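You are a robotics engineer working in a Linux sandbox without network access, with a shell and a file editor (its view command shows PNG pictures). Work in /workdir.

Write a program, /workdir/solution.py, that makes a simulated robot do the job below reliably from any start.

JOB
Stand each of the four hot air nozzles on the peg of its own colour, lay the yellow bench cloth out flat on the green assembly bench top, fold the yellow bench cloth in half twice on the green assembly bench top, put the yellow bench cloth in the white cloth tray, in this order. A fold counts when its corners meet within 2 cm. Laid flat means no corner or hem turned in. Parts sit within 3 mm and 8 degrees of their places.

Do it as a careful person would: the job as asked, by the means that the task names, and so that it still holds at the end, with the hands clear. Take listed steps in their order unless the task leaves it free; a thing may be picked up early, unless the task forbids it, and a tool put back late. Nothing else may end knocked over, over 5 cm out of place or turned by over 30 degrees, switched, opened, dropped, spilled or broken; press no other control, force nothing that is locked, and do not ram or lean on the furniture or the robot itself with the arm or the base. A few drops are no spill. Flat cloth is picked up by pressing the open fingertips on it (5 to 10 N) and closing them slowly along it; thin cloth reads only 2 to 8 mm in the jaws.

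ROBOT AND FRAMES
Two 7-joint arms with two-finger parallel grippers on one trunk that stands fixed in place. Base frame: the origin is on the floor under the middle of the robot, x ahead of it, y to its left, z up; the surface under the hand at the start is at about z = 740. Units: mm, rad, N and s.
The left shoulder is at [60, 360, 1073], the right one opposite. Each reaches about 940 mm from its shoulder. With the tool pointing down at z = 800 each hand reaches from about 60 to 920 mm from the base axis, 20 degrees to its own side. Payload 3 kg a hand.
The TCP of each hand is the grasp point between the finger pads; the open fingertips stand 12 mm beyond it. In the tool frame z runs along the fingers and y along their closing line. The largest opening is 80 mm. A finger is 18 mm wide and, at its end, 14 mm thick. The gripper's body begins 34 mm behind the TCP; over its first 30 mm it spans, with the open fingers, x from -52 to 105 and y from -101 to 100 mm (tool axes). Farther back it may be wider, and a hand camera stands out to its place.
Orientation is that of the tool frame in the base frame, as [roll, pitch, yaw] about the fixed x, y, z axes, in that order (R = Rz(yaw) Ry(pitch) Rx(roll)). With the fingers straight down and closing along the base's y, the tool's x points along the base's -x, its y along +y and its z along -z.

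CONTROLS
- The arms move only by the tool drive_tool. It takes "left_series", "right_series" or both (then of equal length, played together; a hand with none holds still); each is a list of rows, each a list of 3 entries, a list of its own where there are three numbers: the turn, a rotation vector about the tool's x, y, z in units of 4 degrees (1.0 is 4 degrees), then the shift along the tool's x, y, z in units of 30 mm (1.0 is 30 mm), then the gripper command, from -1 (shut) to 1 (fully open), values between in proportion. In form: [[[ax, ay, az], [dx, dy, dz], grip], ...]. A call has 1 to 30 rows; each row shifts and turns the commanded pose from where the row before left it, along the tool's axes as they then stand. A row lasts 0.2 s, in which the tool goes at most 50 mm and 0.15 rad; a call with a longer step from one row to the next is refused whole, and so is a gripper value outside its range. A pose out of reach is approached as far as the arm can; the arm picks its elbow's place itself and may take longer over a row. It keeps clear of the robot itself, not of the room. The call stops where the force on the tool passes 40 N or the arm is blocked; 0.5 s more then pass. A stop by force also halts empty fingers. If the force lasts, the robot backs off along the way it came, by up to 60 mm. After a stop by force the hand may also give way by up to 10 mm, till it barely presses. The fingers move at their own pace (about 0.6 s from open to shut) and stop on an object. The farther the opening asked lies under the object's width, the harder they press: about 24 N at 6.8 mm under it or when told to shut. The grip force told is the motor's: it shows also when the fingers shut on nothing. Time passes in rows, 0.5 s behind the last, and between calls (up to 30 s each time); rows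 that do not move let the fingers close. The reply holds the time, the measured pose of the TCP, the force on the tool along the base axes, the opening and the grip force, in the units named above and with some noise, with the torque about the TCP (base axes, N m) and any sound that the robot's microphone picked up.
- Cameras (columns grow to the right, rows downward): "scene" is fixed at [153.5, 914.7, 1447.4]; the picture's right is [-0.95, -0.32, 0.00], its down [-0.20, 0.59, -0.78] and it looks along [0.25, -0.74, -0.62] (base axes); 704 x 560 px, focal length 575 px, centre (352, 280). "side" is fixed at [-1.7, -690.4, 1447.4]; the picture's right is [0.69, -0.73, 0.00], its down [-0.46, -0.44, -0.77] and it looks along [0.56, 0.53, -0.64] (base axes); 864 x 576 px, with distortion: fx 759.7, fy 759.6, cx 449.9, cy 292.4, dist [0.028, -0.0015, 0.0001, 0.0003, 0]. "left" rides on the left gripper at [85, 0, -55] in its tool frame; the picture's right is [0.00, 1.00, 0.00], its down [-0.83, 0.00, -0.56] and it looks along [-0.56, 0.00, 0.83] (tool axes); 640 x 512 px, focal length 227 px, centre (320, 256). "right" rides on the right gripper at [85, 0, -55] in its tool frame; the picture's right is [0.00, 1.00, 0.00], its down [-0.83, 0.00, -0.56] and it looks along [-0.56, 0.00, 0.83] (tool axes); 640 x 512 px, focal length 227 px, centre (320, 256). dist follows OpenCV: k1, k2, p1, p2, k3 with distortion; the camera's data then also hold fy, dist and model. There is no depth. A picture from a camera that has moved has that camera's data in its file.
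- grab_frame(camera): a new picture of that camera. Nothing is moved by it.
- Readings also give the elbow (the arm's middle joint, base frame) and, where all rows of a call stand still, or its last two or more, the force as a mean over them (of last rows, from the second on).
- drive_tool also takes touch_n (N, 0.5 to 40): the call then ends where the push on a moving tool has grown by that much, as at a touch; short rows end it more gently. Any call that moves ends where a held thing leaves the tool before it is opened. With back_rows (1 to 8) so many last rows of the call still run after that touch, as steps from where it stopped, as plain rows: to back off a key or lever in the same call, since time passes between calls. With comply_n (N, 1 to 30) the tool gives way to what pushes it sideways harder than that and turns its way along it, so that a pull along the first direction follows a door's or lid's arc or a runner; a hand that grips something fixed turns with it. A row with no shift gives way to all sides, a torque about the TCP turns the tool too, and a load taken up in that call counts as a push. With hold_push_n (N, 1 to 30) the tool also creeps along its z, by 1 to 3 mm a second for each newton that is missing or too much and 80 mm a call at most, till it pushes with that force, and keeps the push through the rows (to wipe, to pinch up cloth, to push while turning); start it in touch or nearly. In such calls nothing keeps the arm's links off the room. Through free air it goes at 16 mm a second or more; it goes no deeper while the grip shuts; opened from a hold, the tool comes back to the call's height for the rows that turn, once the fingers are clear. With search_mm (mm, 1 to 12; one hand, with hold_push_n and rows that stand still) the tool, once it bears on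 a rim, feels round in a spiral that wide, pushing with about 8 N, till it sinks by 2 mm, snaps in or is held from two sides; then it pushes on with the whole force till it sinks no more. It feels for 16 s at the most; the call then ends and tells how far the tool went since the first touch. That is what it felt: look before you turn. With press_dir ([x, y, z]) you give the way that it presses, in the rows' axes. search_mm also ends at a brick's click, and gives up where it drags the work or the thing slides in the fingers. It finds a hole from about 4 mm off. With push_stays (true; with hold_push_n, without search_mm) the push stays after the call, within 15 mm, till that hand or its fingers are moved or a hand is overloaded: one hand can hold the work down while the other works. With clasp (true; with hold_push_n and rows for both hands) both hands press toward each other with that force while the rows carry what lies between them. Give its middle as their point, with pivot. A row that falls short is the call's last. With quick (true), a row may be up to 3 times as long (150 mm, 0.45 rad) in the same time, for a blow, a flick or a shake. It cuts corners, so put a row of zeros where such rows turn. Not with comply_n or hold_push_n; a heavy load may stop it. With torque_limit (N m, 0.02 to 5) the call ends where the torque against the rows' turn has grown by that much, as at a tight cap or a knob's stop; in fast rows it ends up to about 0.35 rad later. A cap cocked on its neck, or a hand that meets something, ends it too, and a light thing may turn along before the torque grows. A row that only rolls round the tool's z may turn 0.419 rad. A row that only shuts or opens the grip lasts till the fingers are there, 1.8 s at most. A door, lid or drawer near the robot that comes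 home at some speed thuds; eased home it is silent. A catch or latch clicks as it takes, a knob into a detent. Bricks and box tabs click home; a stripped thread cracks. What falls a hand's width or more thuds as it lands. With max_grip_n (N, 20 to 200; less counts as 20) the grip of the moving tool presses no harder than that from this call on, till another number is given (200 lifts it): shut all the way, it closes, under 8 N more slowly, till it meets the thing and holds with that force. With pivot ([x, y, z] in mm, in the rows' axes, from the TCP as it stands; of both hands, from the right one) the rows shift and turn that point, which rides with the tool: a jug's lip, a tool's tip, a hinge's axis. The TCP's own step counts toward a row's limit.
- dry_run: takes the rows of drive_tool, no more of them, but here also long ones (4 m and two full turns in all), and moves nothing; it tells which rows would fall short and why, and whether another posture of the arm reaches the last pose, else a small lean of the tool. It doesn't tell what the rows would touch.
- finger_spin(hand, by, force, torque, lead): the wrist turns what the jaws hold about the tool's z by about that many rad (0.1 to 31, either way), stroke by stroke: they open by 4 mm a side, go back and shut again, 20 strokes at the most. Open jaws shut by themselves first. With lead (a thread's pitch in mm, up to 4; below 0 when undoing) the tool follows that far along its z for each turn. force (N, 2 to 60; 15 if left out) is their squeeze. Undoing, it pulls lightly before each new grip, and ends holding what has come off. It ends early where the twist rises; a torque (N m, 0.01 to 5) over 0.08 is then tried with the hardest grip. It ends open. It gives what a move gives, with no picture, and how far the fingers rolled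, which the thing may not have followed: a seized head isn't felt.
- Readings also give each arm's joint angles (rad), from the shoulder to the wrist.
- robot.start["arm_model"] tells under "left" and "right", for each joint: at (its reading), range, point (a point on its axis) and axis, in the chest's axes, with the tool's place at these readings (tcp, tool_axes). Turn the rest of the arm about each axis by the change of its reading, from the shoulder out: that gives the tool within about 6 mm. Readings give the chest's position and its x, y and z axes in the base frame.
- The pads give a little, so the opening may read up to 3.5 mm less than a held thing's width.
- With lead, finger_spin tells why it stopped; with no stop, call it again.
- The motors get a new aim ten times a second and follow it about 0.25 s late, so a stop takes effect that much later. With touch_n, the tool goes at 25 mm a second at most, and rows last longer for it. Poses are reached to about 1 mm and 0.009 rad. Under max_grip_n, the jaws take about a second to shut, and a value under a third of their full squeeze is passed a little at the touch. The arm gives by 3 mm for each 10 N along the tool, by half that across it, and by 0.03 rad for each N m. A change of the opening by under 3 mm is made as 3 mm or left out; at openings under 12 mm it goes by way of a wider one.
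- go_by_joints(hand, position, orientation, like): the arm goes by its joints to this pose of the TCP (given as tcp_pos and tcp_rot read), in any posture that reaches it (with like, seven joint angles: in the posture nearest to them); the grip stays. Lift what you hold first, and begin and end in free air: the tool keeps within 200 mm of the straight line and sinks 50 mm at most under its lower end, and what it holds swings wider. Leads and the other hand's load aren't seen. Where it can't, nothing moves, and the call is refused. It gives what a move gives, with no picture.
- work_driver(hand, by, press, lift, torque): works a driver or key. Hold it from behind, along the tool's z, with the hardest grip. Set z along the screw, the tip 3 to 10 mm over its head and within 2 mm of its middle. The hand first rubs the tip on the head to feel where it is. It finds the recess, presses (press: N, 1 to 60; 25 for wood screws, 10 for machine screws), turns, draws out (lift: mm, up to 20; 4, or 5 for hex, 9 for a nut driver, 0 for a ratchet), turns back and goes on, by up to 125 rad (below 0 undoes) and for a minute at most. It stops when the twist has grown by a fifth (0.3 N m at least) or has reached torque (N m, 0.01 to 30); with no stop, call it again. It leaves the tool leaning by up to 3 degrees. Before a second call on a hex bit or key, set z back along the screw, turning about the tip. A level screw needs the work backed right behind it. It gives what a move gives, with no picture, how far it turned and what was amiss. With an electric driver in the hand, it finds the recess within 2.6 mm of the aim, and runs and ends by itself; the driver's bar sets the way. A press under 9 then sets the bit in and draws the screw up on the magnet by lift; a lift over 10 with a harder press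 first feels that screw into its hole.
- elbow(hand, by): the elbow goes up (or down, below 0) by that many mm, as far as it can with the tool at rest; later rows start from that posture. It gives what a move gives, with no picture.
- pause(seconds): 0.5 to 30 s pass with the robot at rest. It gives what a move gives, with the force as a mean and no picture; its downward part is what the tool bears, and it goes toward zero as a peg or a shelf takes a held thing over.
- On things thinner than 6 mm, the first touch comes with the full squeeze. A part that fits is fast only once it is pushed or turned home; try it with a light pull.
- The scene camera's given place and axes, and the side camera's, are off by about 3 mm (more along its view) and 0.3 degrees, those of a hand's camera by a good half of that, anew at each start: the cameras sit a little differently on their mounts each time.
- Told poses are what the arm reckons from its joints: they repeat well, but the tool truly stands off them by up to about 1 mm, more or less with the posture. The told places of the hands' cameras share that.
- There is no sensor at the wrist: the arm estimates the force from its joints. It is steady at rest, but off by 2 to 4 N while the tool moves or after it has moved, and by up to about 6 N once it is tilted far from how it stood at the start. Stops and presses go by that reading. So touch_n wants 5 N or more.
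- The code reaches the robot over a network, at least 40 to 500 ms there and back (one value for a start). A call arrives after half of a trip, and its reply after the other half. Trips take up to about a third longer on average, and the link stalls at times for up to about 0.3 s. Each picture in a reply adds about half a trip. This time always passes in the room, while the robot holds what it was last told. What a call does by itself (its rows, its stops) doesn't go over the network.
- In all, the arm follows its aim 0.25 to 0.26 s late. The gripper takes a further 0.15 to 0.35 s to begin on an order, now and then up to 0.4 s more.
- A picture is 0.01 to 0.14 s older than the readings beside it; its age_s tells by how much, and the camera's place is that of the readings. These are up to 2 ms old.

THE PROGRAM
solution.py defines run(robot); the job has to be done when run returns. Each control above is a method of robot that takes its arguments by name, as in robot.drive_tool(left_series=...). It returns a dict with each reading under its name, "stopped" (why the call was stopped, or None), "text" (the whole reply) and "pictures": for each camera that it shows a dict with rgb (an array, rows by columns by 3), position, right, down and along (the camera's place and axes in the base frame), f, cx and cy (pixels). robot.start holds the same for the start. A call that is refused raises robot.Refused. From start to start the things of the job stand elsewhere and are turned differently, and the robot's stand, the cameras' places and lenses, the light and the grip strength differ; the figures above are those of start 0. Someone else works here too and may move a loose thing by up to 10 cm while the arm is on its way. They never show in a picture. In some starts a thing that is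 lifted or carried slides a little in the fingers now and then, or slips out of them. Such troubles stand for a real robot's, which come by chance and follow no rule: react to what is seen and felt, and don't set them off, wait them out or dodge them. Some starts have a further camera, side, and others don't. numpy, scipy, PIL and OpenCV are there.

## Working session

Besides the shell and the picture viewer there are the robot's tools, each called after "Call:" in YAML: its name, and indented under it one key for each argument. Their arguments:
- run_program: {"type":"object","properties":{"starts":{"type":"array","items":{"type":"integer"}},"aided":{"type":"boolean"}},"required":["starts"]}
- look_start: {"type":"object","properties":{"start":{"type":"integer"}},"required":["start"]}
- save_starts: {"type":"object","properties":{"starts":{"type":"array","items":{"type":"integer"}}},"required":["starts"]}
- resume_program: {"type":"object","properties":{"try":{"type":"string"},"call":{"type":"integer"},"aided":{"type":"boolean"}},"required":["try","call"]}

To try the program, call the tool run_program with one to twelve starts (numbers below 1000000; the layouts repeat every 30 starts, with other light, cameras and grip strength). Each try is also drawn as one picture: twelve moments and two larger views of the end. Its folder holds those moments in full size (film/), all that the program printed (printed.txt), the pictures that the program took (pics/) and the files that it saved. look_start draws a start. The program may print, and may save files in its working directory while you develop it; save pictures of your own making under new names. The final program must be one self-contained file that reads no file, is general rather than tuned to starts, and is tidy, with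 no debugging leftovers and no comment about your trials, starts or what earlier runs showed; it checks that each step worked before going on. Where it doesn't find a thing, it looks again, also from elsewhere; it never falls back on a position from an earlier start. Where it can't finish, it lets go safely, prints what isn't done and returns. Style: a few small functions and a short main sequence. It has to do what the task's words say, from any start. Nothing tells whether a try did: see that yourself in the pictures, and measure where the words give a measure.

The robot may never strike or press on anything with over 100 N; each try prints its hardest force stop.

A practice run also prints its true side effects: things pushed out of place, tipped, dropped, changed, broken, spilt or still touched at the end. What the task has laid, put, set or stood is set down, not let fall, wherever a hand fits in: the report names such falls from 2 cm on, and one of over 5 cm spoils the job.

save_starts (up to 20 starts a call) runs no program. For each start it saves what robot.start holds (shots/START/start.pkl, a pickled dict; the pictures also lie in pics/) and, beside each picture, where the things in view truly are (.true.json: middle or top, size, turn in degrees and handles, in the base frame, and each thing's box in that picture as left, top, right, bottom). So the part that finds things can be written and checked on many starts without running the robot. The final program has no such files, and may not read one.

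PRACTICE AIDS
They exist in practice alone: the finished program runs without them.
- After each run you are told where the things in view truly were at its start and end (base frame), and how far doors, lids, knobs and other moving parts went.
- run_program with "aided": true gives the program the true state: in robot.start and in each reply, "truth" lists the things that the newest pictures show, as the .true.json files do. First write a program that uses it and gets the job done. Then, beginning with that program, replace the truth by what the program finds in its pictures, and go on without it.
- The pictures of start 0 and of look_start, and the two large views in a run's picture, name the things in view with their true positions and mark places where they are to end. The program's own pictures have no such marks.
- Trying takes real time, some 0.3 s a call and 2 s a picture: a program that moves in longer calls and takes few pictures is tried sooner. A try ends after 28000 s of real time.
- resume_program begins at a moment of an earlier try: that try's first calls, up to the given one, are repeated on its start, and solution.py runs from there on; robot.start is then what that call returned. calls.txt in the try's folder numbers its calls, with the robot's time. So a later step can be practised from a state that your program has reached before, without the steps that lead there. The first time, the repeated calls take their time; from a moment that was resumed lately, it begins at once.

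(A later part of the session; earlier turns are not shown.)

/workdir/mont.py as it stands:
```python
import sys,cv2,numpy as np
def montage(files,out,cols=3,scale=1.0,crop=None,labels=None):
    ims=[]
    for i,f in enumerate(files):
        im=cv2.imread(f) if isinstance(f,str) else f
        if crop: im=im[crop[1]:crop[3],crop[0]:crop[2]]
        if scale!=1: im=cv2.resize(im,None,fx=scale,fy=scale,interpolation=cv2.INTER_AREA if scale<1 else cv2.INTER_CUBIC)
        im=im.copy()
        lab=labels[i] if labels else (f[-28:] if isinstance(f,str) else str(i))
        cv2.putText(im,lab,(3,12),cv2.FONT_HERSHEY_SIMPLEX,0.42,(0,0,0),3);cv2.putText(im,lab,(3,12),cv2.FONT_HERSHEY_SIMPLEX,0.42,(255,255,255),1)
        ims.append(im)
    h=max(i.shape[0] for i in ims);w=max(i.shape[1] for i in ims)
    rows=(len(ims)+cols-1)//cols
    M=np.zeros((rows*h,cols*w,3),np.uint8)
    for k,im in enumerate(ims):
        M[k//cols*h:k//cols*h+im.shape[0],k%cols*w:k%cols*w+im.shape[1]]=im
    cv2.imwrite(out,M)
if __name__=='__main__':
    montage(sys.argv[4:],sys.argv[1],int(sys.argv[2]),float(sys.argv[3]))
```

```bash
cd /workdir && cat src/d_cloth_see.py
```

```text
# ---------------------------------------------------------------- finding the cloth and the tray

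CLOTH_LONG, CLOTH_SHORT = 420.0, 300.0
TRAY_LONG, TRAY_SHORT, TRAY_RIM_Z, TRAY_FLOOR_Z = 285.0, 215.0, 770.0, 744.0
MAP_ORIGIN = vec(200, -450, BENCH_Z + 2)
MAP = MAP_ORIGIN + np.moveaxis(np.indices((850, 1100, 1))[..., 0], 0, -1)


class Box(NamedTuple):
    long: float
    short: float
    turn: float


class Patch:
    """The cloth as it shows on the bench: its cells and its outline, both a millimetre apart."""

    def __init__(self, mask):
        columns, rows = cv2.findContours(mask.astype(np.uint8), cv2.RETR_EXTERNAL, cv2.CHAIN_APPROX_NONE)[0][0][:, 0].T
        outline = ndimage.gaussian_filter1d(MAP[rows, columns], 1.5, axis=0, mode="wrap")
        run = np.cumsum(np.linalg.norm(outline - np.roll(outline, 1, 0), axis=1))
        self.outline = outline[np.searchsorted(run, np.arange(run[-1]))]
        self.cells = MAP[mask]
        self.middle = self.cells.mean(0)

    @cached_property
    def box(self):
        """The smallest rectangle round the cloth, with the bearing of its long side."""
        _, (first, second), turn = cv2.minAreaRect(self.outline[:, :2].astype(np.float32))
        return Box(max(first, second), min(first, second), wrap(turn + 90 * (second > first), 0, 180))

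    def extreme(self, direction):
        reach = self.outline @ direction
        return self.outline[reach > reach.max() - 1].mean(0)

    @cached_property
    def quad(self):
        """The outermost places towards the box's four corners, as [near, far] by [right, left]."""
        return vec(*([self.extreme(heading(self.box.turn + angle)) for angle in end] for end in ((-135, 135), (-45, 45))))

    def edge(self, start, direction):
        """Where a line from inside leaves the cloth."""
        offsets = self.outline - start
        aside = np.abs(np.cross(offsets, direction)[:, 2])
        return start + (offsets[aside < 12] @ direction)[offsets[aside < 12] @ direction > 0].mean() * direction

    def hem_flaw(self, end):
        """How far the near (0) or the far (1) end is from being a straight short hem."""
        right, left = self.quad[end]
        gaps = np.linalg.norm(np.linspace(right, left, 20)[:, None] - self.outline, axis=-1).min(1)
        return gaps.max() + abs(length(left - right) - (CLOTH_SHORT - 5))

    def is_nearly_flat(self):
        return len(self.cells) > 0.9 * CLOTH_LONG * CLOTH_SHORT and self.box.short < CLOTH_SHORT + 20

    def is_folded(self, folds):
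        """Whether the outline is that of the cloth lying flat after so many folds, with nothing turned in or astray."""
        long, short = (CLOTH_LONG, CLOTH_SHORT, CLOTH_LONG / 2, CLOTH_SHORT / 2)[folds:folds + 2]
        lengths = np.linalg.norm(self.quad[1] - self.quad[0], axis=-1)
        widths = np.linalg.norm(self.quad[:, 1] - self.quad[:, 0], axis=-1)
        full = lengths.min() > long - 15 and widths.min() > short - 15 and len(self.cells) > 0.965 * long * short
        return full and self.box.long < long + 18 and self.box.short < short + (15, 13, 18)[folds]


def cloth_patch(view):
    """The largest patch of cloth in the view, or None."""
    mask = view.sample(view.cloth.astype(np.float32), MAP) > 0.5
    count, labels, stats, _ = cv2.connectedComponentsWithStats(mask.astype(np.uint8))
    areas = stats[1:, cv2.CC_STAT_AREA]
    return Patch(labels == 1 + areas.argmax()) if count > 1 and areas.max() > 3000 else None


class Tray(NamedTuple):
    """The tray's middle and the bearing of its long side."""
    x: float
    y: float
    turn: float

    def point(self, x, y, z):
        return vec(self.x, self.y, z) + x * heading(self.turn) + y * heading(self.turn + 90)

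    def holds(self, patch):
        offsets = (patch.outline - self.point(0, 0, 0)) @ vec(heading(self.turn), heading(self.turn + 90)).T
        return (np.abs(offsets) < (TRAY_LONG / 2 + 4, TRAY_SHORT / 2 + 4)).all()

    def rim(self, margin=0.0):
        """Places all round the rim, so far outside it."""
        corners = vec([1, 1], [1, -1], [-1, -1], [-1, 1], [1, 1]) * (TRAY_LONG / 2 + margin, TRAY_SHORT / 2 + margin)
        local = np.concatenate([np.linspace(a, b, 24, endpoint=False) for a, b in zip(corners, corners[1:])])
        return vec(self.x, self.y, TRAY_RIM_Z) + local @ vec(heading(self.turn), heading(self.turn + 90))


def fit_tray(view):
    """The tray, if the view shows a white rim of its size with darker or coloured things outside."""
    red, green, blue = np.moveaxis(view.logs, -1, 0)
    level = np.median(red[view.bench]) if view.bench.any() else np.inf
    white = np.clip(np.minimum.reduce([red - level - 0.35, red - green + 0.13, blue - green + 0.35]) / 0.1, -1, 1)

    def score(guesses, margins=(4, 12)):
        rims = vec(*([Tray(*guess).rim(sign * margin) for sign in (-1, 1) for margin in margins] for guess in guesses))
        inside, outside = np.split(view.sample(white, rims), 2, axis=1)
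        return (inside - outside).mean((1, 2)) / 2

    _, _, stats, middles = cv2.connectedComponentsWithStats((white > 0).astype(np.uint8))
    places = view.on_level(middles[1:][stats[1:, cv2.CC_STAT_AREA] > 3000], TRAY_RIM_Z)
    guesses = [(x + dx, y + dy, turn) for x, y, _ in places for dx, dy in product((-30, 0, 30), repeat=2) for turn in range(-90, 90, 15)]
    if not guesses:
        return None
    rough, _ = climb(lambda g: score(g, (8, 20, 35)), vec(*guesses), vec(20, 20, 8), -np.inf, np.inf)
    best, match = climb(score, rough[None], vec(8, 8, 3), -np.inf, np.inf)
    return Tray(best[0], best[1], wrap(best[2], 0, 180)) if match > 0.55 else None
```

```bash
cd /workdir && cat src/e_cloth_do.py src/f_main.py
```

```text
# ---------------------------------------------------------------- handling cloth

OTHER = {"left": "right", "right": "left"}
OUTWARD = {"left": -90.0, "right": 90.0}
PINCH_Z = 750.5
TOUCH_Z = BENCH_Z + 12
SIDE_INSET, HEM_INSET = 17.0, 24.0


class Lane(NamedTuple):
    """The free strip of bench between the panel and the tray, and balls for what stands beside it."""
    near: float
    y: float
    tray: Tray
    balls: np.ndarray

    def point(self, x, y=0.0, z=BENCH_Z):
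        return vec(self.near + x, self.y + y, z)

    def contains(self, patch):
        offsets = patch.outline - self.point(240)
        return (np.abs(offsets[:, :2]) < (270, 205)).all()

    def allows(self, grips):
        """Whether the hands reach these grips, with nothing but cloth under them or between the fingers."""
        return all(280 < length((grip.p - SHOULDER[hand])[:2]) < 797 and clearance(grip.but(jaw=jaw), self.balls) > 3
                   for hand, (grip, _) in grips.items() for jaw in (grip.jaw, 0))


def look_down(rig, hand, place):
    rig.travel(hand, Pose(place, OUTWARD[hand], -8))
    return rig.look(hand)


def park(rig, hand):
    rig.travel(hand, Pose(vec(470, 520 * SIDE[hand], 1000), OUTWARD[hand]))


def find_tray(rig, near):
    """The tray and a view of it, looking from further places if need be."""
    for shift in ((0, 0, 0), (0, -150, 40), (0, 130, 40), (150, 0, 40), (-130, 0, 40)):
        view = look_down(rig, "left", at_height(near, 1100) + shift)
        if tray := fit_tray(view):
            return tray, view
    raise Trouble("the tray was not found")


def find_lane(rig, site):
    tray, view = find_tray(rig, site.panel.point(0, 680))
    green = view.sample(view.bench.astype(np.float32), MAP[:, ::10]).mean(1)
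    front = MAP[np.argmax(green > 0.5 * green.max()), 0, 0]
    racked = [Nozzle(colour, site.rack.peg(colour), UP) for colour in TUBE_RADIUS]
    balls = np.r_[obstacles(site, racked), [(*(place - 7 * UP), 7) for place in tray.rim(-3)]]
    return Lane(max(front + 15, 350), (site.panel.point(0, 110)[1] + tray.rim()[:, 1].min()) / 2, tray, balls)


def find_cloth(rig, lane):
    """The cloth as seen from above its middle, looking from further places if need be."""
    park(rig, "right")
    for x, y in ((210, 0), (210, 280), (100, -180), (380, 100)):
        if patch := cloth_patch(look_down(rig, "left", lane.point(x, y, 1100))):
            centred = length((patch.middle - lane.point(x, y))[:2]) < 140
            return patch if centred else cloth_patch(look_down(rig, "left", at_height(patch.middle, 1100))) or patch
    raise Trouble("the cloth was not found")


def ridge_grip(hand, place, direction):
    """A grip that raises a ridge in the top layer, running this way from the place."""
    return Pose(at_height(place, PINCH_Z), wrap(bearing(direction), OUTWARD[hand]), jaw=36), 2 * direction


def edge_grip(edge, inward, depth, yaw):
    """A grip on all layers: one finger stays so deep on the cloth while the other pushes its edge up."""
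    yaw, jaw = wrap(bearing(inward) - 90, yaw, 180), depth + 10
    pose = Pose(at_height(edge + (depth - jaw / 2) * inward, PINCH_Z), yaw, roll=2 * inward @ heading(yaw + 90), jaw=jaw)
    return pose, (jaw / 2 - 2) * inward


def hold(rig, paths):
    """Moves hands that hold the cloth, and tells if one of them has lost it or was held up."""
    rig.move(paths)
    for hand, poses in paths.items():
        if not rig.holds(hand) or length(rig.measured(hand).p - poses[-1].p) > 25:
            raise Slipped


def pinch(rig, grips):
    """Presses open fingertips on the cloth and closes them slowly; a grip is a pose and its slide meanwhile."""
    rig.move({hand: [grip.at_height(860), grip.at_height(785)] for hand, (grip, _) in grips.items()})
    if any(length((rig.measured(hand).p - grip.p)[:2]) > 5 for hand, (grip, _) in grips.items()):
        raise Slipped
    if rig.move({hand: [grip.but(step=8)] for hand, (grip, _) in grips.items()}, touch_n=18):
        rig.move({hand: [grip.at_height(max(PINCH_Z, rig.aim[hand].p[2] - 3.5), step=2)] for hand, (grip, _) in grips.items()})
    closing = {}
    for hand, (grip, slide) in grips.items():
        jaws = [*np.linspace(grip.jaw, 13, 7)[1:], 0, 0]
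        closing[hand] = [rig.aim[hand].moved(slide * (1 - jaw / grip.jaw), jaw=jaw) for jaw in jaws]
    if rig.move(closing):
        rig.move({hand: [rig.aim[hand].moved(-2 * UP)] * 2 for hand in grips})
    hold(rig, {hand: [rig.aim[hand].moved(25 * UP, step=13)] for hand in grips})


def release(rig, hands, shift=np.zeros(3), jaw=40):
    """Opens the hands while they shift, and takes them up."""
    opened = {hand: rig.aim[hand].moved(shift, jaw=jaw, step=8) for hand in hands}
    rig.move({hand: [pose, pose, pose.moved(shift / 4 + 40 * UP, step=15), eased(Pose(pose.p + 100 * UP, pose.yaw, jaw=jaw), hand)]
              for hand, pose in opened.items()})


def put_down(rig, lane):
    """Lets go and takes the hands away; cloth that hangs from the last one is first lowered in the lane's middle."""
    for hand in sorted(HANDS, key=rig.holds):
        pose = rig.aim[hand]
        if rig.holds(hand) and not rig.holds(OTHER[hand]) and pose.p[2] > 810:
            places = at_height(pose.p, 1100), lane.point(200, 0, 1100), lane.point(200, 0, 790)
            rig.go(hand, *(eased(Pose(place, pose.yaw, jaw=0), hand) for place in places))
        release(rig, [hand])
        park(rig, hand)


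def hand_line(rig):
    """The middle, length and turn of the line from the right hand to the left."""
    left, right = rig.aim["left"].p, rig.aim["right"].p
    return (left + right) / 2, length((left - right)[:2]), bearing(left - right) - 90


def carry_line(rig, span, places, end_turn=0.0, step=40):
    """Carries the cloth in both hands, this far apart, through places of their middle; it turns on the first leg."""
    middle, _, turn = hand_line(rig)
    paths = {hand: [] for hand in HANDS}
    for end in places:
        pieces = int(np.ceil(max(abs(end_turn - turn) / 20, length(end - middle) / 160, 1)))
        for share in np.arange(1, pieces + 1) / pieces:
            place, angle = middle + share * (end - middle), turn + share * (end_turn - turn)
            for hand in HANDS:
                offset = SIDE[hand] * span / 2 * heading(angle + 90)
                paths[hand].append(eased(Pose(place + offset, angle + OUTWARD[hand], jaw=0, step=step), hand))
        middle, turn = end, end_turn
    hold(rig, paths)


def stretch(rig, most):
    """Parts the hands until the cloth between them is taut, to this span at most, and returns the span to keep."""
    more = (most - hand_line(rig)[1]) / 2
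    rig.move({hand: [rig.aim[hand].moved(vec(0, more * SIDE[hand], 0), step=6)] for hand in HANDS}, touch_n=5)
    return hand_line(rig)[1] - 8


def landing(end, ahead, hang, drag):
    """The way down for cloth that hangs so far: a curve to the end that keeps it taut and drags its tail."""
    shares = np.linspace(1, (end[2] - TOUCH_Z) / hang, 5)
    backs = (hang + drag) * (shares + shares ** 2) / 2
    places = [at_height(end - (back - backs[-1] + 20) * ahead, TOUCH_Z + share * hang) for share, back in zip(shares, backs)]
    return [places[0] + 30 * UP - 8 * ahead, *places, end]


# ---------------------------------------------------------------- laying the cloth flat

def take_tip(rig, lane, patch, outwardness, hands):
    """Pinches the outermost tip that one of these hands can get at, and returns that hand."""
    for tip in patch.outline[np.argsort(-outwardness)[::8]]:
        inward = unit(patch.cells[np.linalg.norm(patch.cells - tip, axis=1) < 55].mean(0) - tip)
        for hand in sorted(hands, key=lambda hand: SIDE[hand] * (lane.y - tip[1])):
            grips = {hand: edge_grip(tip, inward, 40, OUTWARD[hand] * 0.7)}
            if lane.allows(grips):
                if OTHER[hand] in hands:
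                    park(rig, OTHER[hand])
                pinch(rig, grips)
                return hand
    raise Slipped


def take_diagonal(rig, lane, patch, favoured):
    """Hangs the cloth from one hand and trails it on the bench, so that the other can take the farthest corner.

    Goes on from hand to hand until they hold opposite corners."""
    offsets = patch.outline - patch.middle
    holder = take_tip(rig, lane, patch, np.linalg.norm(offsets, axis=1) + offsets @ favoured, HANDS)
    for _ in range(4):
        side, taker = SIDE[holder], OTHER[holder]
        ahead = heading(38 * side)
        places = [lane.point(150, 0, 1050), *landing(lane.point(450, 230 * side, 900), ahead, 490, 160)]
        hold(rig, {holder: [eased(Pose(place, -140 * side, jaw=0), holder) for place in places]})
        patch = cloth_patch(look_down(rig, taker, lane.point(170, -20 * side, 1040)))
        if not patch or (places[-1] - patch.extreme(-ahead)) @ ahead < 190:
            raise Slipped
        take_tip(rig, lane, patch, patch.outline @ -ahead, [taker])
        if hand_line(rig)[1] > 345:
            return
        rig.go(holder, eased(Pose(lane.point(420, 175 * side, 785), -140 * side, jaw=0), holder))
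        release(rig, [holder])
        park(rig, holder)
        holder = taker
    raise Slipped


def hem_grip(hand, corner, other_corner, patch):
    """A grip just inside a corner, along the hem that runs to the other one."""
    hem = unit(at_height(other_corner - corner, 0))
    inward = np.cross(UP, hem) * np.sign(np.cross(hem, patch.middle - corner)[2])
    return ridge_grip(hand, corner + SIDE_INSET * hem + HEM_INSET * inward, hem)


def take_short_hem(rig, lane):
    """Lays the cloth down doubled along its held diagonal, and moves one hand to the corner next to the other's."""
    mover, keeper = HANDS if lane.y > 0 else HANDS[::-1]
    carry_line(rig, 360, [lane.point(330, 0, 1050)])
    carry_line(rig, stretch(rig, 470), landing(lane.point(70, 0, 795), heading(180), 250, 45))
    rig.go(mover, rig.aim[mover].but(p=lane.point(70, 175 * SIDE[mover], 778)))
    release(rig, [mover])
    patch = cloth_patch(look_down(rig, mover, lane.point(230, 60 * SIDE[mover], 1060)))
    grips = patch and {mover: hem_grip(mover, patch.extreme(heading(27 * SIDE[keeper])), rig.aim[keeper].p, patch)}
    if not grips or not lane.allows(grips):
        raise Slipped
    pinch(rig, grips)


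def short_hem_grips(patch):
    """Grips for both hands on the corners of the neater end of the cloth, if that is a short hem across the lane."""
    end = min((0, 1), key=patch.hem_flaw)
    right, left = patch.quad[end]
    if patch.hem_flaw(end) < 36 and patch.box.long > 340 and abs(patch.box.turn) < 45:
        return {"left": hem_grip("left", left, right, patch), "right": hem_grip("right", right, left, patch)}
    return None


def spread(rig, lane, way, slack=False):
    """Lifts the cloth by its held short hem and draws it out along the lane, away from the robot or (-1) towards it."""
    middle, span, turn = hand_line(rig)
    widest = CLOTH_SHORT - 2 * SIDE_INSET
    span = np.clip(span + 3, 200, widest)
    places = landing(lane.point(455 if way > 0 else 22, 0, 770), way * heading(0), CLOTH_LONG - HEM_INSET, 25)
    carry_line(rig, span, [at_height(middle, 850)], turn)
    carry_line(rig, span, [places[0] + vec(60 * way, 0, -20)])
    carry_line(rig, stretch(rig, widest + 9) if slack else span, places)
    release(rig, HANDS)


def smooth(rig, lane, patch):
    """Draws one end outwards under shut fingertips that wipe out to its corners, which unrolls the other end too."""
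    end = int(patch.middle[0] < lane.near + 238)
    outward, aside = (2 * end - 1) * heading(patch.box.turn), heading(patch.box.turn + 90)
    draw = np.clip(abs(patch.quad[end, :, 0].mean() - lane.near - (5, 480)[end]), 25, 70)
    paths = {}
    for hand, corner in zip(("right", "left"), patch.quad[end]):
        place = patch.edge(corner - 60 * outward - 36 * SIDE[hand] * aside, outward) - 12 * outward
        places = [place + out * outward + wide * SIDE[hand] * aside for out, wide in ((0, 0), (draw - 6, 3), (draw, 46))]
        wipe = [eased(Pose(place, patch.box.turn + OUTWARD[hand], jaw=0, step=8), hand).touching(BENCH_Z) for place in places]
        above = [wipe[0].moved(rise * UP, step=45) for rise in (100, 22)]
        paths[hand] = [*above, *wipe, wipe[-1].moved(25 * UP, step=12), wipe[-1].moved(120 * UP, step=45)]
    rig.move(paths)


def lay_out(rig, lane, patch, favoured):
    """Spreads the cloth by a short hem, which has to be found first unless it lies ready."""
    if (grips := short_hem_grips(patch)) and lane.allows(grips):
        pinch(rig, grips)
        spread(rig, lane, -1 if hand_line(rig)[0][0] > patch.middle[0] else 1)
    else:
        take_diagonal(rig, lane, patch, favoured)
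        take_short_hem(rig, lane)
        spread(rig, lane, 1, slack=True)


# ---------------------------------------------------------------- folding and stowing

FOLD_DEPTH = 56.0


def middle_grips(patch):
    """Grips on the middles of the two long sides."""
    right, left = patch.quad.mean(0)
    across = unit(left - right)
    return {hand: ridge_grip(hand, patch.edge((left + right) / 2, way) - SIDE_INSET * way, -way)
            for hand, way in (("left", across), ("right", -across))}


def fold_once(rig, lane, patch, grips):
    """Lifts the cloth by its middle line until the halves hang together, and draws it down on its side, turned."""
    pinch(rig, grips)
    middle, span, turn = hand_line(rig)
    places = landing(lane.point(137, 71, 764), heading(120), CLOTH_LONG / 2, 55)
    carry_line(rig, span + 4, [at_height(middle, places[0][2])], turn, 30)
    carry_line(rig, span + 4, places, -60, 30)
    release(rig, HANDS, 8 * heading(120))


def end_places(patch, way):
    """For each hand, a place near its corner on the far or (-1) the near end of the cloth."""
    sides = dict(zip(("right", "left"), patch.quad.mean(0)))
    return {hand: patch.edge(side + 18 * unit(patch.middle - side), way * heading(patch.box.turn)) for hand, side in sides.items()}


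def end_grips(patch):
    turn = patch.box.turn
    return {hand: edge_grip(place, -heading(turn), FOLD_DEPTH, turn + OUTWARD[hand]) for hand, place in end_places(patch, 1).items()}


def fold_again(rig, lane, patch, grips):
    """Carries the far end over to the near end, lets the pinched strip unroll, and pats it flat."""
    pinch(rig, grips)
    ahead, goals = -heading(patch.box.turn), end_places(patch, -1)
    paths, pats = {}, {}
    for hand, goal in goals.items():
        start, end = rig.aim[hand].but(roll=0, step=30), at_height(goal - (FOLD_DEPTH + 6) * ahead, 764)
        centre, half = at_height((start.p + end) / 2, TOUCH_Z + 4), at_height(end - start.p, 0) / 2
        arc = [centre - half * np.cos(angle) + 0.9 * length(half) * np.sin(angle) * UP for angle in np.radians(range(40, 170, 30))]
        paths[hand] = [start.but(p=place) for place in (*arc, end)]
        pat = Pose(at_height(goal - 14 * ahead, TOUCH_Z + 1), start.yaw, jaw=0, step=8)
        pats[hand] = [pat.at_height(810, step=20), pat.at_height(780, step=15), pat, pat.at_height(790), pat.at_height(870, step=45)]
    hold(rig, paths)
    release(rig, HANDS, 38 * ahead, 80)
    rig.move(pats)


def closed_corner_grip(patch):
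    """A grip on the last fold next to the corner where all layers are joined."""
    ahead = heading(wrap(patch.box.turn + 90, 45, 180))
    edge = patch.edge(patch.middle + 85 * np.cross(UP, ahead), ahead)
    return {"left": edge_grip(edge, -ahead, 34, bearing(ahead) - 90)}


def stow(rig, lane, patch, grips):
    """Draws the folded cloth by its closed corner round to the tray's far corner and slantwise over the rim."""
    tray, _ = find_tray(rig, vec(lane.tray.x, lane.tray.y, 0))
    pinch(rig, grips)
    way = ((190, -290, 780, -110), (185, -135, 803, -45), (-40, 25, 803, -5), (-95, 52, 768, 0))
    hold(rig, {"left": [eased(Pose(tray.point(x, y, z), tray.turn + yaw, jaw=0, step=25), "left") for x, y, z, yaw in way]})
    release(rig, ["left"], jaw=26)


def put_cloth_away(rig, site):
    """Goes by what the cloth looks like: flat, it is folded and then stowed; after a mishap it is laid out anew."""
    lane = find_lane(rig, site)
    steps = ((middle_grips, fold_once), (end_grips, fold_again), (closed_corner_grip, stow))
    folds, wipes = -1, 0
    for attempt in range(40):
        patch = find_cloth(rig, lane)
        folds = next((count for count in range(3) if count <= folds + 1 and patch.is_folded(count)), -1)
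        if folds == 2 and patch.middle[1] > lane.y + 200:
            lane = find_lane(rig, site)
            if lane.tray.holds(patch):
                return
        try:
            if folds >= 0 and lane.allows(grips := steps[folds][0](patch)):
                steps[folds][1](rig, lane, patch, grips)
            elif wipes < 3 and patch.is_nearly_flat() and lane.contains(patch):
                folds, wipes = -1, wipes + 1
                smooth(rig, lane, patch)
            else:
                folds, wipes = -1, 0
                lay_out(rig, lane, patch, min(attempt, 1) * 0.3 * heading(137 * attempt))
        except Slipped:
            put_down(rig, lane)
    raise Trouble("the cloth could not be folded and put in the tray")


# ---------------------------------------------------------------- the job

def withdraw(rig):
    """Sets down anything still held, and takes the open hands up and aside."""
    for hand in HANDS:
        pose = rig.aim[hand] = rig.measured(hand)
        if rig.holds(hand):
            rig.go(hand, eased(Pose(at_height(pose.p, TOUCH_Z + 8), pose.yaw, jaw=0, step=10), hand), touch_n=7)
            release(rig, [hand])
        rig.go(hand, eased(Pose(at_height(rig.aim[hand].p, 980), pose.yaw), hand))


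def run(robot):
    rig = Rig(robot)
    undone = ["standing the nozzles on their pegs", "folding the cloth and putting it in the tray"]
    try:
        rig.go("left", Pose(vec(520, 300, 1060), 0, -25))
        site = rack_nozzles(rig, find_site(rig))
        undone.pop(0)
        put_cloth_away(rig, site)
        undone = ["the last check of the nozzles"]
        rack_nozzles(rig, site)
        print("The job is done.")
    except (Trouble, robot.Refused) as trouble:
        print(f"Not done: {'; '.join(undone)} ({trouble}).")
    withdraw(rig)
```

```bash
cd /workdir && cat src/dbg.py src/x7.py src/x9.py mk.sh mk4.sh cs.py cv.py ed.py
```

```text
# ---- development only
import time, pickle, json, traceback
T0=time.time(); LOG=open('log.txt','w'); SPY=None
def log(*a): print(*a,file=LOG,flush=True)
def why(t):
    if not t: return ''
    for k,v in (('changed by as much','TOUCH'),('left the tool','LEFT-TOOL'),('passed its limit','FORCE-STOP'),('it sank','SANK')):
        if k in t: return v+t[10:18]
    return t[:120]
def short(x):
    if isinstance(x,np.ndarray): return str(np.round(x,2 if abs(x).max()<1.01 else 1).tolist()) if x.size<=24 else f'arr{x.shape}'
    if isinstance(x,(float,np.floating)): return f'{x:.1f}'
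    if isinstance(x,dict): return '{'+', '.join(f'{k}:{short(v)}' for k,v in x.items())+'}'
    if isinstance(x,(list,tuple)): return (type(x).__name__ if hasattr(x,'_fields') else '')+'('+', '.join(map(short,x))+')'
    if isinstance(x,(str,int,bool,np.bool_,np.integer,type(None))): return str(x)
    return type(x).__name__
def trace(*names):
    for n in names:
        def wrapf(f,n=n):
            def g(*a,**k):
                r=f(*a,**k); log(f'   > {n}',*[short(x) for x in a if isinstance(x,str)],'=',short(r)[:600]); return r
            return g
        globals()[n]=wrapf(globals()[n])
def where(): return ' < '.join(f'{f.name}:{f.lineno}' for f in traceback.extract_tb(__import__('sys').exc_info()[2])[::-1] if f.name not in('g','run'))
class Spy:
    cloth_on=False; noz_on=False
    def __init__(s,robot):
        global SPY; SPY=s
        s.r=robot; s.Refused=robot.Refused; s.start=robot.start; s.truth={}; s.n=0
        if 'left_tcp_pos' not in s.start: s.start=robot.pause(seconds=0.5)
        s.last=s.start; s.note(robot.start)
    def note(s,rep):
        for t in rep.get('truth') or []: s.truth[t['name']]=t
    def __getattr__(s,name):
        f=getattr(s.r,name)
        def call(**kw):
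            rep=f(**kw); s.n+=1; s.note(rep)
            if name=='grab_frame':
                tr=rep.get('truth') or []
                log(f"[{time.time()-T0:4.0f}] #{s.n} pic {kw['camera']}",*[f"cloth {np.array(t['own_corners']).astype(int).tolist()} {t['lies_open']}" for t in tr if 'own_corners' in t and s.cloth_on],*[f"{t['name'][:3]} {np.array(t['centre']).astype(int).tolist()} t{t['tilt']}" for t in tr if t['name'].endswith('nozzle') and s.noz_on])
                if tr: json.dump(tr,open(f'truth_{s.n:03d}.json','w'))
            elif name=='dry_run':
                if 'every row is in reach' not in rep: log(f"#{s.n} dry:",rep['text'][:200].replace('\n',' '))
            else:
                s.last=rep
                hands=[h for h in HANDS if h+'_series' in kw or kw.get('hand')==h] or HANDS
                ex={k:v for k,v in rep.items() if k not in('stopped','text','t','truth','pictures','stops so far') and not k.startswith(('stopped in','left_','right_','chest','left joints','right joints'))}
                log(f"[{time.time()-T0:4.0f}] #{s.n} t={rep['t']} {name[:5]} {why(rep.get('stopped'))}",*[f"|{h[0]} {rep[h+'_tcp_pos']} F{rep[h+'_force']} o{rep[h+'_opening']} q{np.round(rep[h+'_joint angles'],1).tolist()}" for h in hands],ex or '')
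            return rep
        return call
import sys
def announce(*names):
    for n in names:
        def wrapf(f,n=n):
            def g(*a,**k):
                log(f"STEP {n} t={SPY.last['t']} #{SPY.n}",*[short(x) for x in a if isinstance(x,(str,int,float))]); return f(*a,**k)
            return g
        globals()[n]=wrapf(globals()[n])
def meet():
    t=SPY.truth.get('yellow bench cloth')
    if not t or 'own_corners' not in t: return ''
    c=np.array(t['own_corners']); d=np.linalg.norm(c[:,None]-c,axis=-1)[np.triu_indices(4,1)]
    return 'meet '+str(np.sort(d).round().astype(int).tolist())
_fc,_pd=find_cloth,put_down
def find_cloth(rig,lane):
    SPY.cloth_on=True; SPY.noz_on=False
    p=_fc(rig,lane)
    log('   SEE box',short(np.array(p.box)),'mid',short(p.middle[:2]),'area',len(p.cells),'flaw',round(p.hem_flaw(0)),round(p.hem_flaw(1)),'L',short(np.linalg.norm(p.quad[1]-p.quad[0],axis=-1)),'W',short(np.linalg.norm(p.quad[:,1]-p.quad[:,0],axis=-1)),[i for i in range(3) if p.is_folded(i)],meet(),SPY.truth.get('yellow bench cloth',{}).get('lies_open'))
    if SPY.last['t']>CAP: raise Trouble('cap')
    return p
def put_down(*a):
    if sys.exc_info()[0]: log('SLIPPED',where())
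    return _pd(*a)
trace('find_rack','find_nozzle','look_closely','best_grasp','lower_until_touch','put_aside')
announce('rack_nozzles','put_cloth_away','take_diagonal','take_short_hem','spread','lay_out','smooth','fold_once','fold_again','stow','withdraw')
_fl=find_lane
def find_lane(rig,site):
    l=_fl(rig,site); log('   NOTE lane',short(l[:3])); return l
_tt=take_tip
def take_tip(rig,*a):
    h=_tt(rig,*a); log('   NOTE',h[0]+str(round(hand_line(rig)[1]) if rig.holds(OTHER[h]) else '')); return h
CAP=9999; NOZ=True
_rn=rack_nozzles
def rack_nozzles(rig,site): return _rn(rig,site) if NOZ else site
def calibrate(rig,rack,_c=calibrate): NOZ and _c(rig,rack)
final_run=run
def run(robot):
    spy=Spy(robot); spy.noz_on=True
    try: final_run(spy)
    except Exception: log(traceback.format_exc()); print(traceback.format_exc()[-400:])
import sys
def announce(*names):
    for n in names:
        def wrapf(f,n=n):
            def g(*a,**k):
                log(f"STEP {n} t={SPY.last['t']} #{SPY.n}",*[short(x) for x in a if isinstance(x,(str,int,float))]); return f(*a,**k)
            return g
        globals()[n]=wrapf(globals()[n])
def meet():
    t=SPY.truth.get('yellow bench cloth')
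    if not t or 'own_corners' not in t: return ''
    c=np.array(t['own_corners']); d=np.linalg.norm(c[:,None]-c,axis=-1)[np.triu_indices(4,1)]
    return 'meet '+str(np.sort(d).round().astype(int).tolist())
_fc,_pd=find_cloth,put_down
def find_cloth(rig,lane):
    SPY.cloth_on=True; SPY.noz_on=False
    p=_fc(rig,lane)
    log('   SEE box',short(np.array(p.box)),'mid',short(p.middle[:2]),'area',len(p.cells),'flaw',round(p.hem_flaw(0)),round(p.hem_flaw(1)),'L',short(np.linalg.norm(p.quad[1]-p.quad[0],axis=-1)),'W',short(np.linalg.norm(p.quad[:,1]-p.quad[:,0],axis=-1)),[i for i in range(3) if p.is_folded(i)],meet(),SPY.truth.get('yellow bench cloth',{}).get('lies_open'))
    if SPY.last['t']>CAP: raise Trouble('cap')
    return p
def put_down(*a):
    if sys.exc_info()[0]: log('SLIPPED',where())
    return _pd(*a)
trace('find_rack','find_nozzle','look_closely','best_grasp','lower_until_touch','put_aside')
announce('rack_nozzles','put_cloth_away','take_diagonal','take_short_hem','spread','lay_out','smooth','fold_once','fold_again','stow','withdraw')
_fl=find_lane
def find_lane(rig,site):
    l=_fl(rig,site); log('   NOTE lane',short(l[:3])); return l
_tt=take_tip
def take_tip(rig,*a):
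    h=_tt(rig,*a); log('   NOTE',h[0]+str(round(hand_line(rig)[1]) if rig.holds(OTHER[h]) else '')); return h
CAP=9999; NOZ=True
_rn=rack_nozzles
def rack_nozzles(rig,site): return _rn(rig,site) if NOZ else site
def calibrate(rig,rack,_c=calibrate): NOZ and _c(rig,rack)
final_run=run
def run(robot):
    spy=Spy(robot); spy.noz_on=True
    try: final_run(spy)
    except Exception: log(traceback.format_exc()); print(traceback.format_exc()[-400:])
def run(robot):
    spy=Spy(robot); spy.cloth_on=True; rig=Rig(spy); lane=Lane(374.,29.,Tray(658.8,393,17.7),np.array([[0,0,-999,1.]]))
    try:
        patch=cloth_patch(View(robot.start['pictures']['left']))
        lay_out(rig,lane,patch,UP)
        for i in range(2): smooth(rig,lane,find_cloth(rig,lane))
        find_cloth(rig,lane)
    except Exception: log(traceback.format_exc()); print(traceback.format_exc()[-400:])
#!/bin/sh
cd /workdir; cat src/[a-h]_*.py src/dbg.py src/$1.py > solution.py; python3 -m py_compile solution.py; date
#!/bin/sh
cd /workdir; cat src/[a-h]_*.py src/dbg.py src/$1.py > solution.py; echo "$2" >> solution.py; python3 -m py_compile solution.py; date
# compact cloth summary: python3 cs.py 'RUNGLOB' [from_call]
import sys,glob,re
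lo=int(sys.argv[2]) if len(sys.argv)>2 else 0; hi=int(sys.argv[3]) if len(sys.argv)>3 else 9999
for d in sorted(glob.glob('/workdir/runs/'+sys.argv[1])):
    print('==',d.split('/')[-1]); line='';n=0;last=''
    def flush():
        global line
        if line and lo<=n<=hi: print(line)
        line=''
    for l in open(d+'/log.txt'):
        l=l.rstrip(); m=re.match(r'\[ *(\d+)\] #(\d+)',l)
        if m: n=int(m[2]); last=l[:24]
        if l.startswith('   SEE'):
            flush(); l=re.sub(r'(?<!\b0)\.\d(?!\d*$)','',l).replace(', ',','); l=l.replace('   SEE box ','').replace('corners ','c').replace('area ','A')
            if not re.search(r'A(1[012]\d{4}|6\d{4}|3[0-6]\d{3}) ',l): l=re.sub(r' flaw.*(?= \S+$)','',l)
            line=f'#{n} {l}'
        elif l.startswith('STEP'):
            w=l.split(); 
            if w[1]!='lay_out': line+=' '+w[1].replace('take_','')+(':'+w[4][:2] if len(w)>4 else '')
        elif l.startswith('SLIPPED'): line+=f' SLIP#{n}['+'<'.join(x for x in re.findall(r'(\w+):\d+',l) if x not in('lay_out','put_cloth_away'))+']'
        elif l.startswith('   NOTE') or l.startswith('Traceback'): line+=' '+l.strip().replace(', ',',').replace('NOTE ','')
        elif 'take_tip' in l and l.startswith('   >'): line+=' '+l.split('(')[1][0]+('+' if 'True' in l else '-')
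        elif 'FORCE-STOP' in l: line+=f' F#{n}'
        elif 'LEFT-TOOL' in l: line+=f' lost#{n}'
        elif 'out of reach' in l:
            t='J'+re.search(r'joint ([\d, ]+) at',l)[1].replace(' ','') if 'joint' in l else 'arm' if 'other arm' in l else 'far'
            t=' '+re.search(r"'(\w)\w+ hand out",l)[1]+t
            if not line.endswith(t): line+=t
    flush(); print('  ',last)
# python3 cv.py SCALE COLS run[:firstcall:lastcall] ... : ortho montage of the cloth pictures
from dev import *
from t5 import draw,S
def cloth_truth(run):
    out=[]
    for l in open(f'/workdir/runs/{run}/log.txt'):
        if ' pic ' in l:
            n=int(l.split('#')[1].split()[0])
            out.append((n,eval(l.split('cloth ')[1].split(']]')[0]+']]') if 'cloth' in l else None,l.split()[-1]))
    return out
def tiles(run,sel,sc=0.4,**k):
    ims=[];lab=[]
    for f,(n,T,op) in zip(pics(run),cloth_truth(run)):
        if not sel(n): continue
        v=S.View(load(f)); p=S.cloth_patch(v)
        ims.append(draw(v,p,truth=T,sc=sc,**k));lab.append(f'{run[:3]}/{run[9:]} #{n} {os.path.basename(f)[4]} {op}')
    return ims,lab
if __name__=='__main__':
    I=[];L=[]
    sc=float(sys.argv[1]);cols=int(sys.argv[2]); yr=eval(os.environ.get('Y','-300,400')); xr=eval(os.environ.get('X','300,920'))
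    for a in sys.argv[3:]:
        r,*x=a.split(':')
        sel=(lambda n:True) if not x else (lambda n:n in map(int,x[0].split(','))) if len(x)==1 else (lambda n:int(x[0])<=n<=int(x[1]))
        i,l=tiles(r,sel,sc=sc,xr=xr,yr=yr); I+=i;L+=l
    montage(I,'view/a.png',cols,labels=L); print(len(I))
def sub(s,a,b):
    assert s.count(a)==1,(s.count(a),a); return s.replace(a,b)
def cut(s,a,b,new=''):
    i=s.index(a); j=s.index(b,i); return s[:i]+new+s[j:]
```

View /workdir/view/a.png

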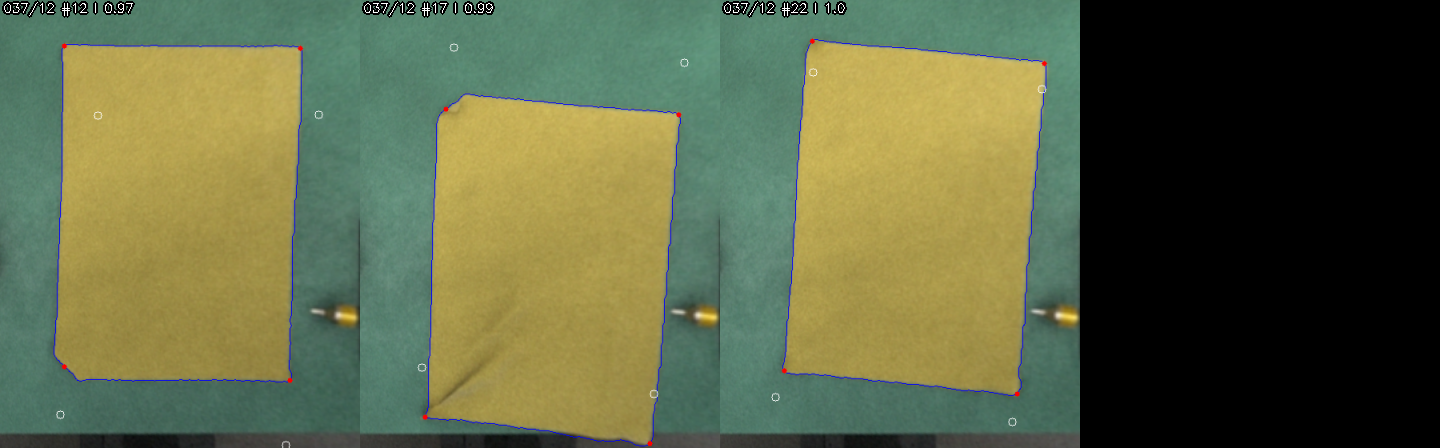

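```bash
cd /workdir && ls runs | tail -12; awk '/#12[0-9] |#13[0-9] |#14[0-9] |#15[0-9] /' runs/036_start10/log.txt | sed 's/ q\[[^]]*\]//g' | cut -c1-260; cat src/x6.py
```

```text
034_start10
034_start12
034_start14
034_start2
035_start12
035_start14
035_start2
036_start10
036_start12
036_start14
036_start4
037_start12
[1072] #120 t=280.3 drive  |l [560.2, -77.2, 1099.1] F[1.8, 0.4, 2.4] o79.6 
[1073] #121 pic left cloth [[811, 67, 741], [830, -228, 741], [414, -261, 746], [399, 32, 747]] 1.0
[1078] #122 t=284.1 drive  |l [604.8, 27.9, 784.1] F[1.1, 0.7, 1.0] o35.6 |r [618.1, -227.7, 784.1] F[-0.5, -0.9, -0.6] o35.9 
[1083] #123 t=286.1 drive  |l [605.2, 27.4, 754.0] F[-3.3, 2.9, 9.4] o35.6 |r [618.8, -228.4, 753.7] F[-2.3, -3.5, 10.0] o36.1 
[1094] #124 t=289.2 drive  |l [605.7, 26.1, 753.9] F[0.8, 2.5, 10.0] o2.2 |r [619.1, -226.5, 754.0] F[-0.8, -4.2, 6.8] o2.2 
[1098] #125 t=290.3 drive  |l [604.9, 25.6, 774.6] F[-0.7, -0.4, 1.6] o2.2 |r [617.1, -225.8, 774.3] F[0.3, -0.9, -1.0] o2.2 
[1108] #126 t=292.5 drive  |l [604.6, 28.0, 991.1] F[0.6, 0.7, 0.2] o2.2 |r [616.9, -227.9, 991.2] F[0.2, -0.3, -1.8] o2.2 
[1142] #127 t=299.0 drive  |l [598.1, 58.7, 763.7] F[0.0, -0.2, 2.8] o2.2 |r [374.6, -69.0, 762.9] F[-0.1, 0.1, 0.5] o2.2 
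[1148] #128 t=302.0 drive  |l [595.0, 65.8, 863.8] F[0.6, 2.2, 3.2] o40.3 |r [370.4, -60.8, 862.2] F[1.0, 0.6, 0.4] o40.3 
[1153] #129 t=305.6 drive  |r [469.1, -518.3, 999.3] F[0.2, -0.8, -0.5] o80.1 
[1157] #130 t=308.2 drive  |l [560.7, -76.9, 1099.5] F[0.9, 0.2, 1.5] o80.1 
[1158] #131 pic left cloth [[710, -93, 741], [454, -239, 741], [445, -239, 741], [704, -92, 741]] 0.51
[1163] #132 t=312.5 drive  |l [598.1, 56.3, 784.8] F[-1.7, 0.3, 2.9] o64.9 |r [681.1, -86.4, 784.4] F[-0.1, 0.0, -0.1] o64.9 
[1168] #133 t=314.6 drive  |l [598.0, 55.9, 753.6] F[-4.5, 1.5, 10.6] o64.7 |r [681.7, -85.5, 753.7] F[-1.9, -0.3, 5.9] o64.9 
[1180] #134 t=316.8 drive  |l [574.1, 40.9, 754.1] F[4.5, 1.4, 8.5] o4.0 |r [656.4, -99.7, 754.7] F[1.5, 2.3, 6.5] o4.2 
[1188] #135 t=318.6 drive  |l [570.7, 41.2, 775.3] F[0.4, 0.6, 3.6] o3.7 |r [654.6, -101.8, 775.5] F[-1.4, -0.2, -1.1] o4.0 
[1204] #136 t=321.5 drive  |l [410.0, -50.9, 765.3] F[0.2, -1.7, 6.2] o3.7 |r [488.7, -195.3, 764.5] F[-1.6, 0.7, 3.0] o4.0 
[1217] #137 t=324.3 drive  |l [376.7, -68.4, 863.5] F[-0.2, 0.5, 1.2] o80.1 |r [455.7, -215.1, 862.9] F[0.5, -0.3, -1.3] o80.1 
[1230] #138 t=328.3 drive  |l [367.2, -73.1, 869.5] F[-0.3, 0.1, 1.7] o0.0 |r [446.3, -218.7, 868.9] F[-0.1, -0.1, 0.6] o0.0 
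[1233] #139 t=330.7 drive  |r [468.6, -519.6, 999.1] F[-0.2, -0.1, -0.3] o80.1 
[1237] #140 t=333.5 drive  |l [559.8, -76.4, 1100.1] F[-0.3, 0.8, 0.5] o80.1 
[1238] #141 pic left cloth [[462, -228, 760], [457, -237, 741], [448, -235, 741], [459, -202, 755]] 0.26
[1241] #142 t=336.3 drive  |l [470.1, 274.3, 1099.2] F[0.1, -0.8, 0.6] o80.1 
[1242] #143 pic left cloth [[462, -228, 760], [457, -237, 741], [448, -235, 741], [459, -202, 755]] 0.26
[1248] #144 t=340.5 drive  |l [478.4, -12.9, 785.0] F[-0.3, 0.7, 2.5] o44.0 
[1253] #145 t=342.6 drive  |l [479.0, -12.4, 754.7] F[-0.6, 0.9, 8.1] o44.0 
[1263] #146 t=344.8 drive  |l [464.6, -22.3, 755.4] F[4.0, 2.7, 12.4] o7.7 
[1271] #147 t=346.3 drive  |l [461.7, -22.7, 775.8] F[-0.5, 0.7, 1.2] o3.3 
[1307] #148 t=353.0 drive  |l [436.5, 309.1, 803.0] F[-0.5, -0.2, 2.7] o3.3 
[1315] #149 t=354.2 drive  |l [390.0, 349.2, 769.0] F[1.3, -0.1, 4.9] o3.3 
[1326] #150 t=357.2 drive  |l [390.7, 348.7, 868.3] F[0.2, 1.2, 2.1] o26.2 
[1327] #151 t=358.1 drive  |r [469.0, -519.0, 998.7] F[-0.4, 1.3, -1.1] o80.1 
[1331] #152 t=361.9 drive  |l [561.5, -75.8, 1099.6] F[-0.3, 0.6, 2.0] o80.1 
[1332] #153 pic left cloth [[543, 198, 766], [550, 197, 746], [548, 195, 745], [536, 219, 760]] 0.26
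[1335] #154 t=364.3 drive  |l [561.0, 204.4, 1099.7] F[-0.8, 1.2, 0.9] o80.1 
[1336] #155 pic left cloth [[543, 198, 766], [550, 197, 746], [548, 195, 745], [536, 219, 760]] 0.26
[1339] #156 t=366.7 drive  |l [489.5, 280.8, 1099.5] F[1.8, 0.3, 1.7] o80.1 
[1340] #157 pic left cloth [[543, 198, 766], [550, 197, 746], [548, 195, 745], [536, 219, 760]] 0.26
[1342] #158 t=368.6 drive  |l [489.6, 281.1, 980.8] F[0.4, -0.2, 1.6] o80.1 
[1343] #159 t=369.4 drive  |r [469.1, -518.7, 980.2] F[-0.3, 0.5, 0.2] o80.1 
LANE=Lane(372.,32.,np.array([[0,0,-999,1.]])); TRAY=Tray(619,380,-3)
def see(rig,lane,z=1100,place=None):
    park(rig,'right',lane)
    patch=Patch(look_down(rig,'left',lane.point(210,0,z) if place is None else at_height(place,z)))
    log('   SEE box',short(np.array(patch.box)),'area',len(patch.cells)); print('box',short(np.array(patch.box)))
    return patch
def deep_grip(hand, edge, inward, depth, yaw):
    yaw = wrap(bearing(inward) - 90, yaw, 180); jaw=depth+10
    return Pose(at_height(edge + (depth-jaw/2) * inward, 750), yaw, roll=2 * inward @ heading(yaw + 90), jaw=jaw), (jaw/2-2) * inward
def spread4(turn):
    c=np.array(SPY.truth['yellow bench cloth']['own_corners']); d=c[:,None]-c
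    print('meet',np.linalg.norm(d,axis=-1).max().round(),np.linalg.norm(d[...,:2],axis=-1).max().round(),((c-c[1])@vec(heading(turn),heading(turn+90),UP).T).round().astype(int).tolist())
def fold2(rig,patch):
        turn=patch.box[2]; q=patch.quad(turn); inward=(1-2*END)*heading(turn)
        grips={};goal={}
        for hand,i in (('right',0),('left',1)):
            inside=patch.middle+(q[:,i].mean(0)-patch.middle)*(1-INS[i]/105)
            grips[hand]=deep_grip(hand,patch.edge(inside,-inward),inward,DEPTH,OUTWARD[hand]+turn)
            goal[hand]=patch.edge(inside,inward)-(DEPTH+SHORT)*inward
        pinch(rig,grips); print(rig.opening('left'),rig.opening('right'))
        paths={}
        for hand in HANDS:
            a=rig.aim[hand].but(roll=0,step=30); b=at_height(goal[hand],764); r=length((b-a.p)[:2])/2; mid=at_height((a.p+b)/2,756)
            paths[hand]=[a.but(p=mid+r*np.cos(t)*-inward+0.9*r*np.sin(t)*UP) for t in np.radians([40,70,100,130,160])]+[a.but(p=b)]
        hold(rig,paths)
        rig.move({h:[rig.aim[h].moved(38*inward,jaw=80,step=8),rig.aim[h].moved(48*inward+40*UP,jaw=80,step=15),rig.aim[h].moved(48*inward,jaw=80).at_height(850)] for h in HANDS})
        rig.look('right'); spread4(bearing(inward))
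        return goal,inward,turn
def run(robot):
    spy=Spy(robot); spy.cloth_on=True; rig=Rig(spy); lane=LANE
    try:
        patch=Patch(rig.look('left'))
        goal,inward,turn=fold2(rig,patch)
        p={h:Pose(at_height(goal[h]+(DEPTH-8)*inward,752),turn+OUTWARD[h],jaw=0) for h in HANDS}
        for wait in WAITS:
            rig.move({h:[g.at_height(800),g.at_height(780),g.but(step=8)] for h,g in p.items()}); rig.pause(wait)
            rig.move({h:[g.at_height(800,step=10),g.at_height(850)] for h,g in p.items()}); rig.look('right'); spread4(bearing(inward))
    except Exception: log(traceback.format_exc()); print(traceback.format_exc()[-300:])
```

```bash
cd /workdir && cat t5.py dev.py; Y=-300,150 X=320,760 python3 cv.py 1.3 2 036_start10:131,141
```

```text
from dev import *
import time
S=lib()
def draw(view,patch=None,extra=(),truth=None,xr=(250,950),yr=(-350,550),sc=0.55):
    cells=S.MAP[xr[0]-200:xr[1]-200,yr[0]+450:yr[1]+450]
    u=view.pixel(cells).astype(np.float32)
    im=cv2.remap(view.rgb[:,:,::-1].copy(),u[...,0],u[...,1],cv2.INTER_LINEAR)
    P=lambda p:(int(round(p[1]-yr[0])),int(round(p[0]-xr[0])))
    if patch is not None:
        cv2.polylines(im,[np.array([P(p) for p in patch.outline])],True,(255,0,0),1)
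        for p in patch.quad.reshape(4,3): cv2.circle(im,P(p),3,(0,0,255),-1)
    for pts in extra:
        for p in pts: cv2.circle(im,P(p),2,(255,0,255),-1)
    if truth is not None:
        for p in truth: cv2.circle(im,P(p),5,(255,255,255),1)
    return cv2.resize(im[::-1,::-1].copy(),None,fx=sc,fy=sc,interpolation=cv2.INTER_AREA)
import glob,json,cv2,numpy as np,sys,os,importlib.util
from mont import montage
def lib(*parts):
    src=''.join(open(f).read() for f in sorted(glob.glob('/workdir/src/[a-h]_*.py')))
    m=type(sys)('sol'); sys.modules['sol']=m; exec(compile(src,'/tmp/sol_all.py','exec'),m.__dict__); open('/tmp/sol_all.py','w').write(src); return m
def pics(run,cam=None):
    fs=sorted(f for f in glob.glob(f'/workdir/runs/{run}/pics/*.png') if not os.path.basename(f).startswith('000') and (cam is None or cam in f))
    return fs
def load(f):
    p=json.load(open(f[:-4]+'.json')); p['rgb']=cv2.imread(f)[:,:,::-1].copy(); return p
def truths(run):
    T={};out=[]
    for f in sorted(glob.glob(f'/workdir/runs/{run}/truth_*.json')):
        for t in json.load(open(f)): T[t['name']]=t
        out.append(dict(T))
    return out
2
```

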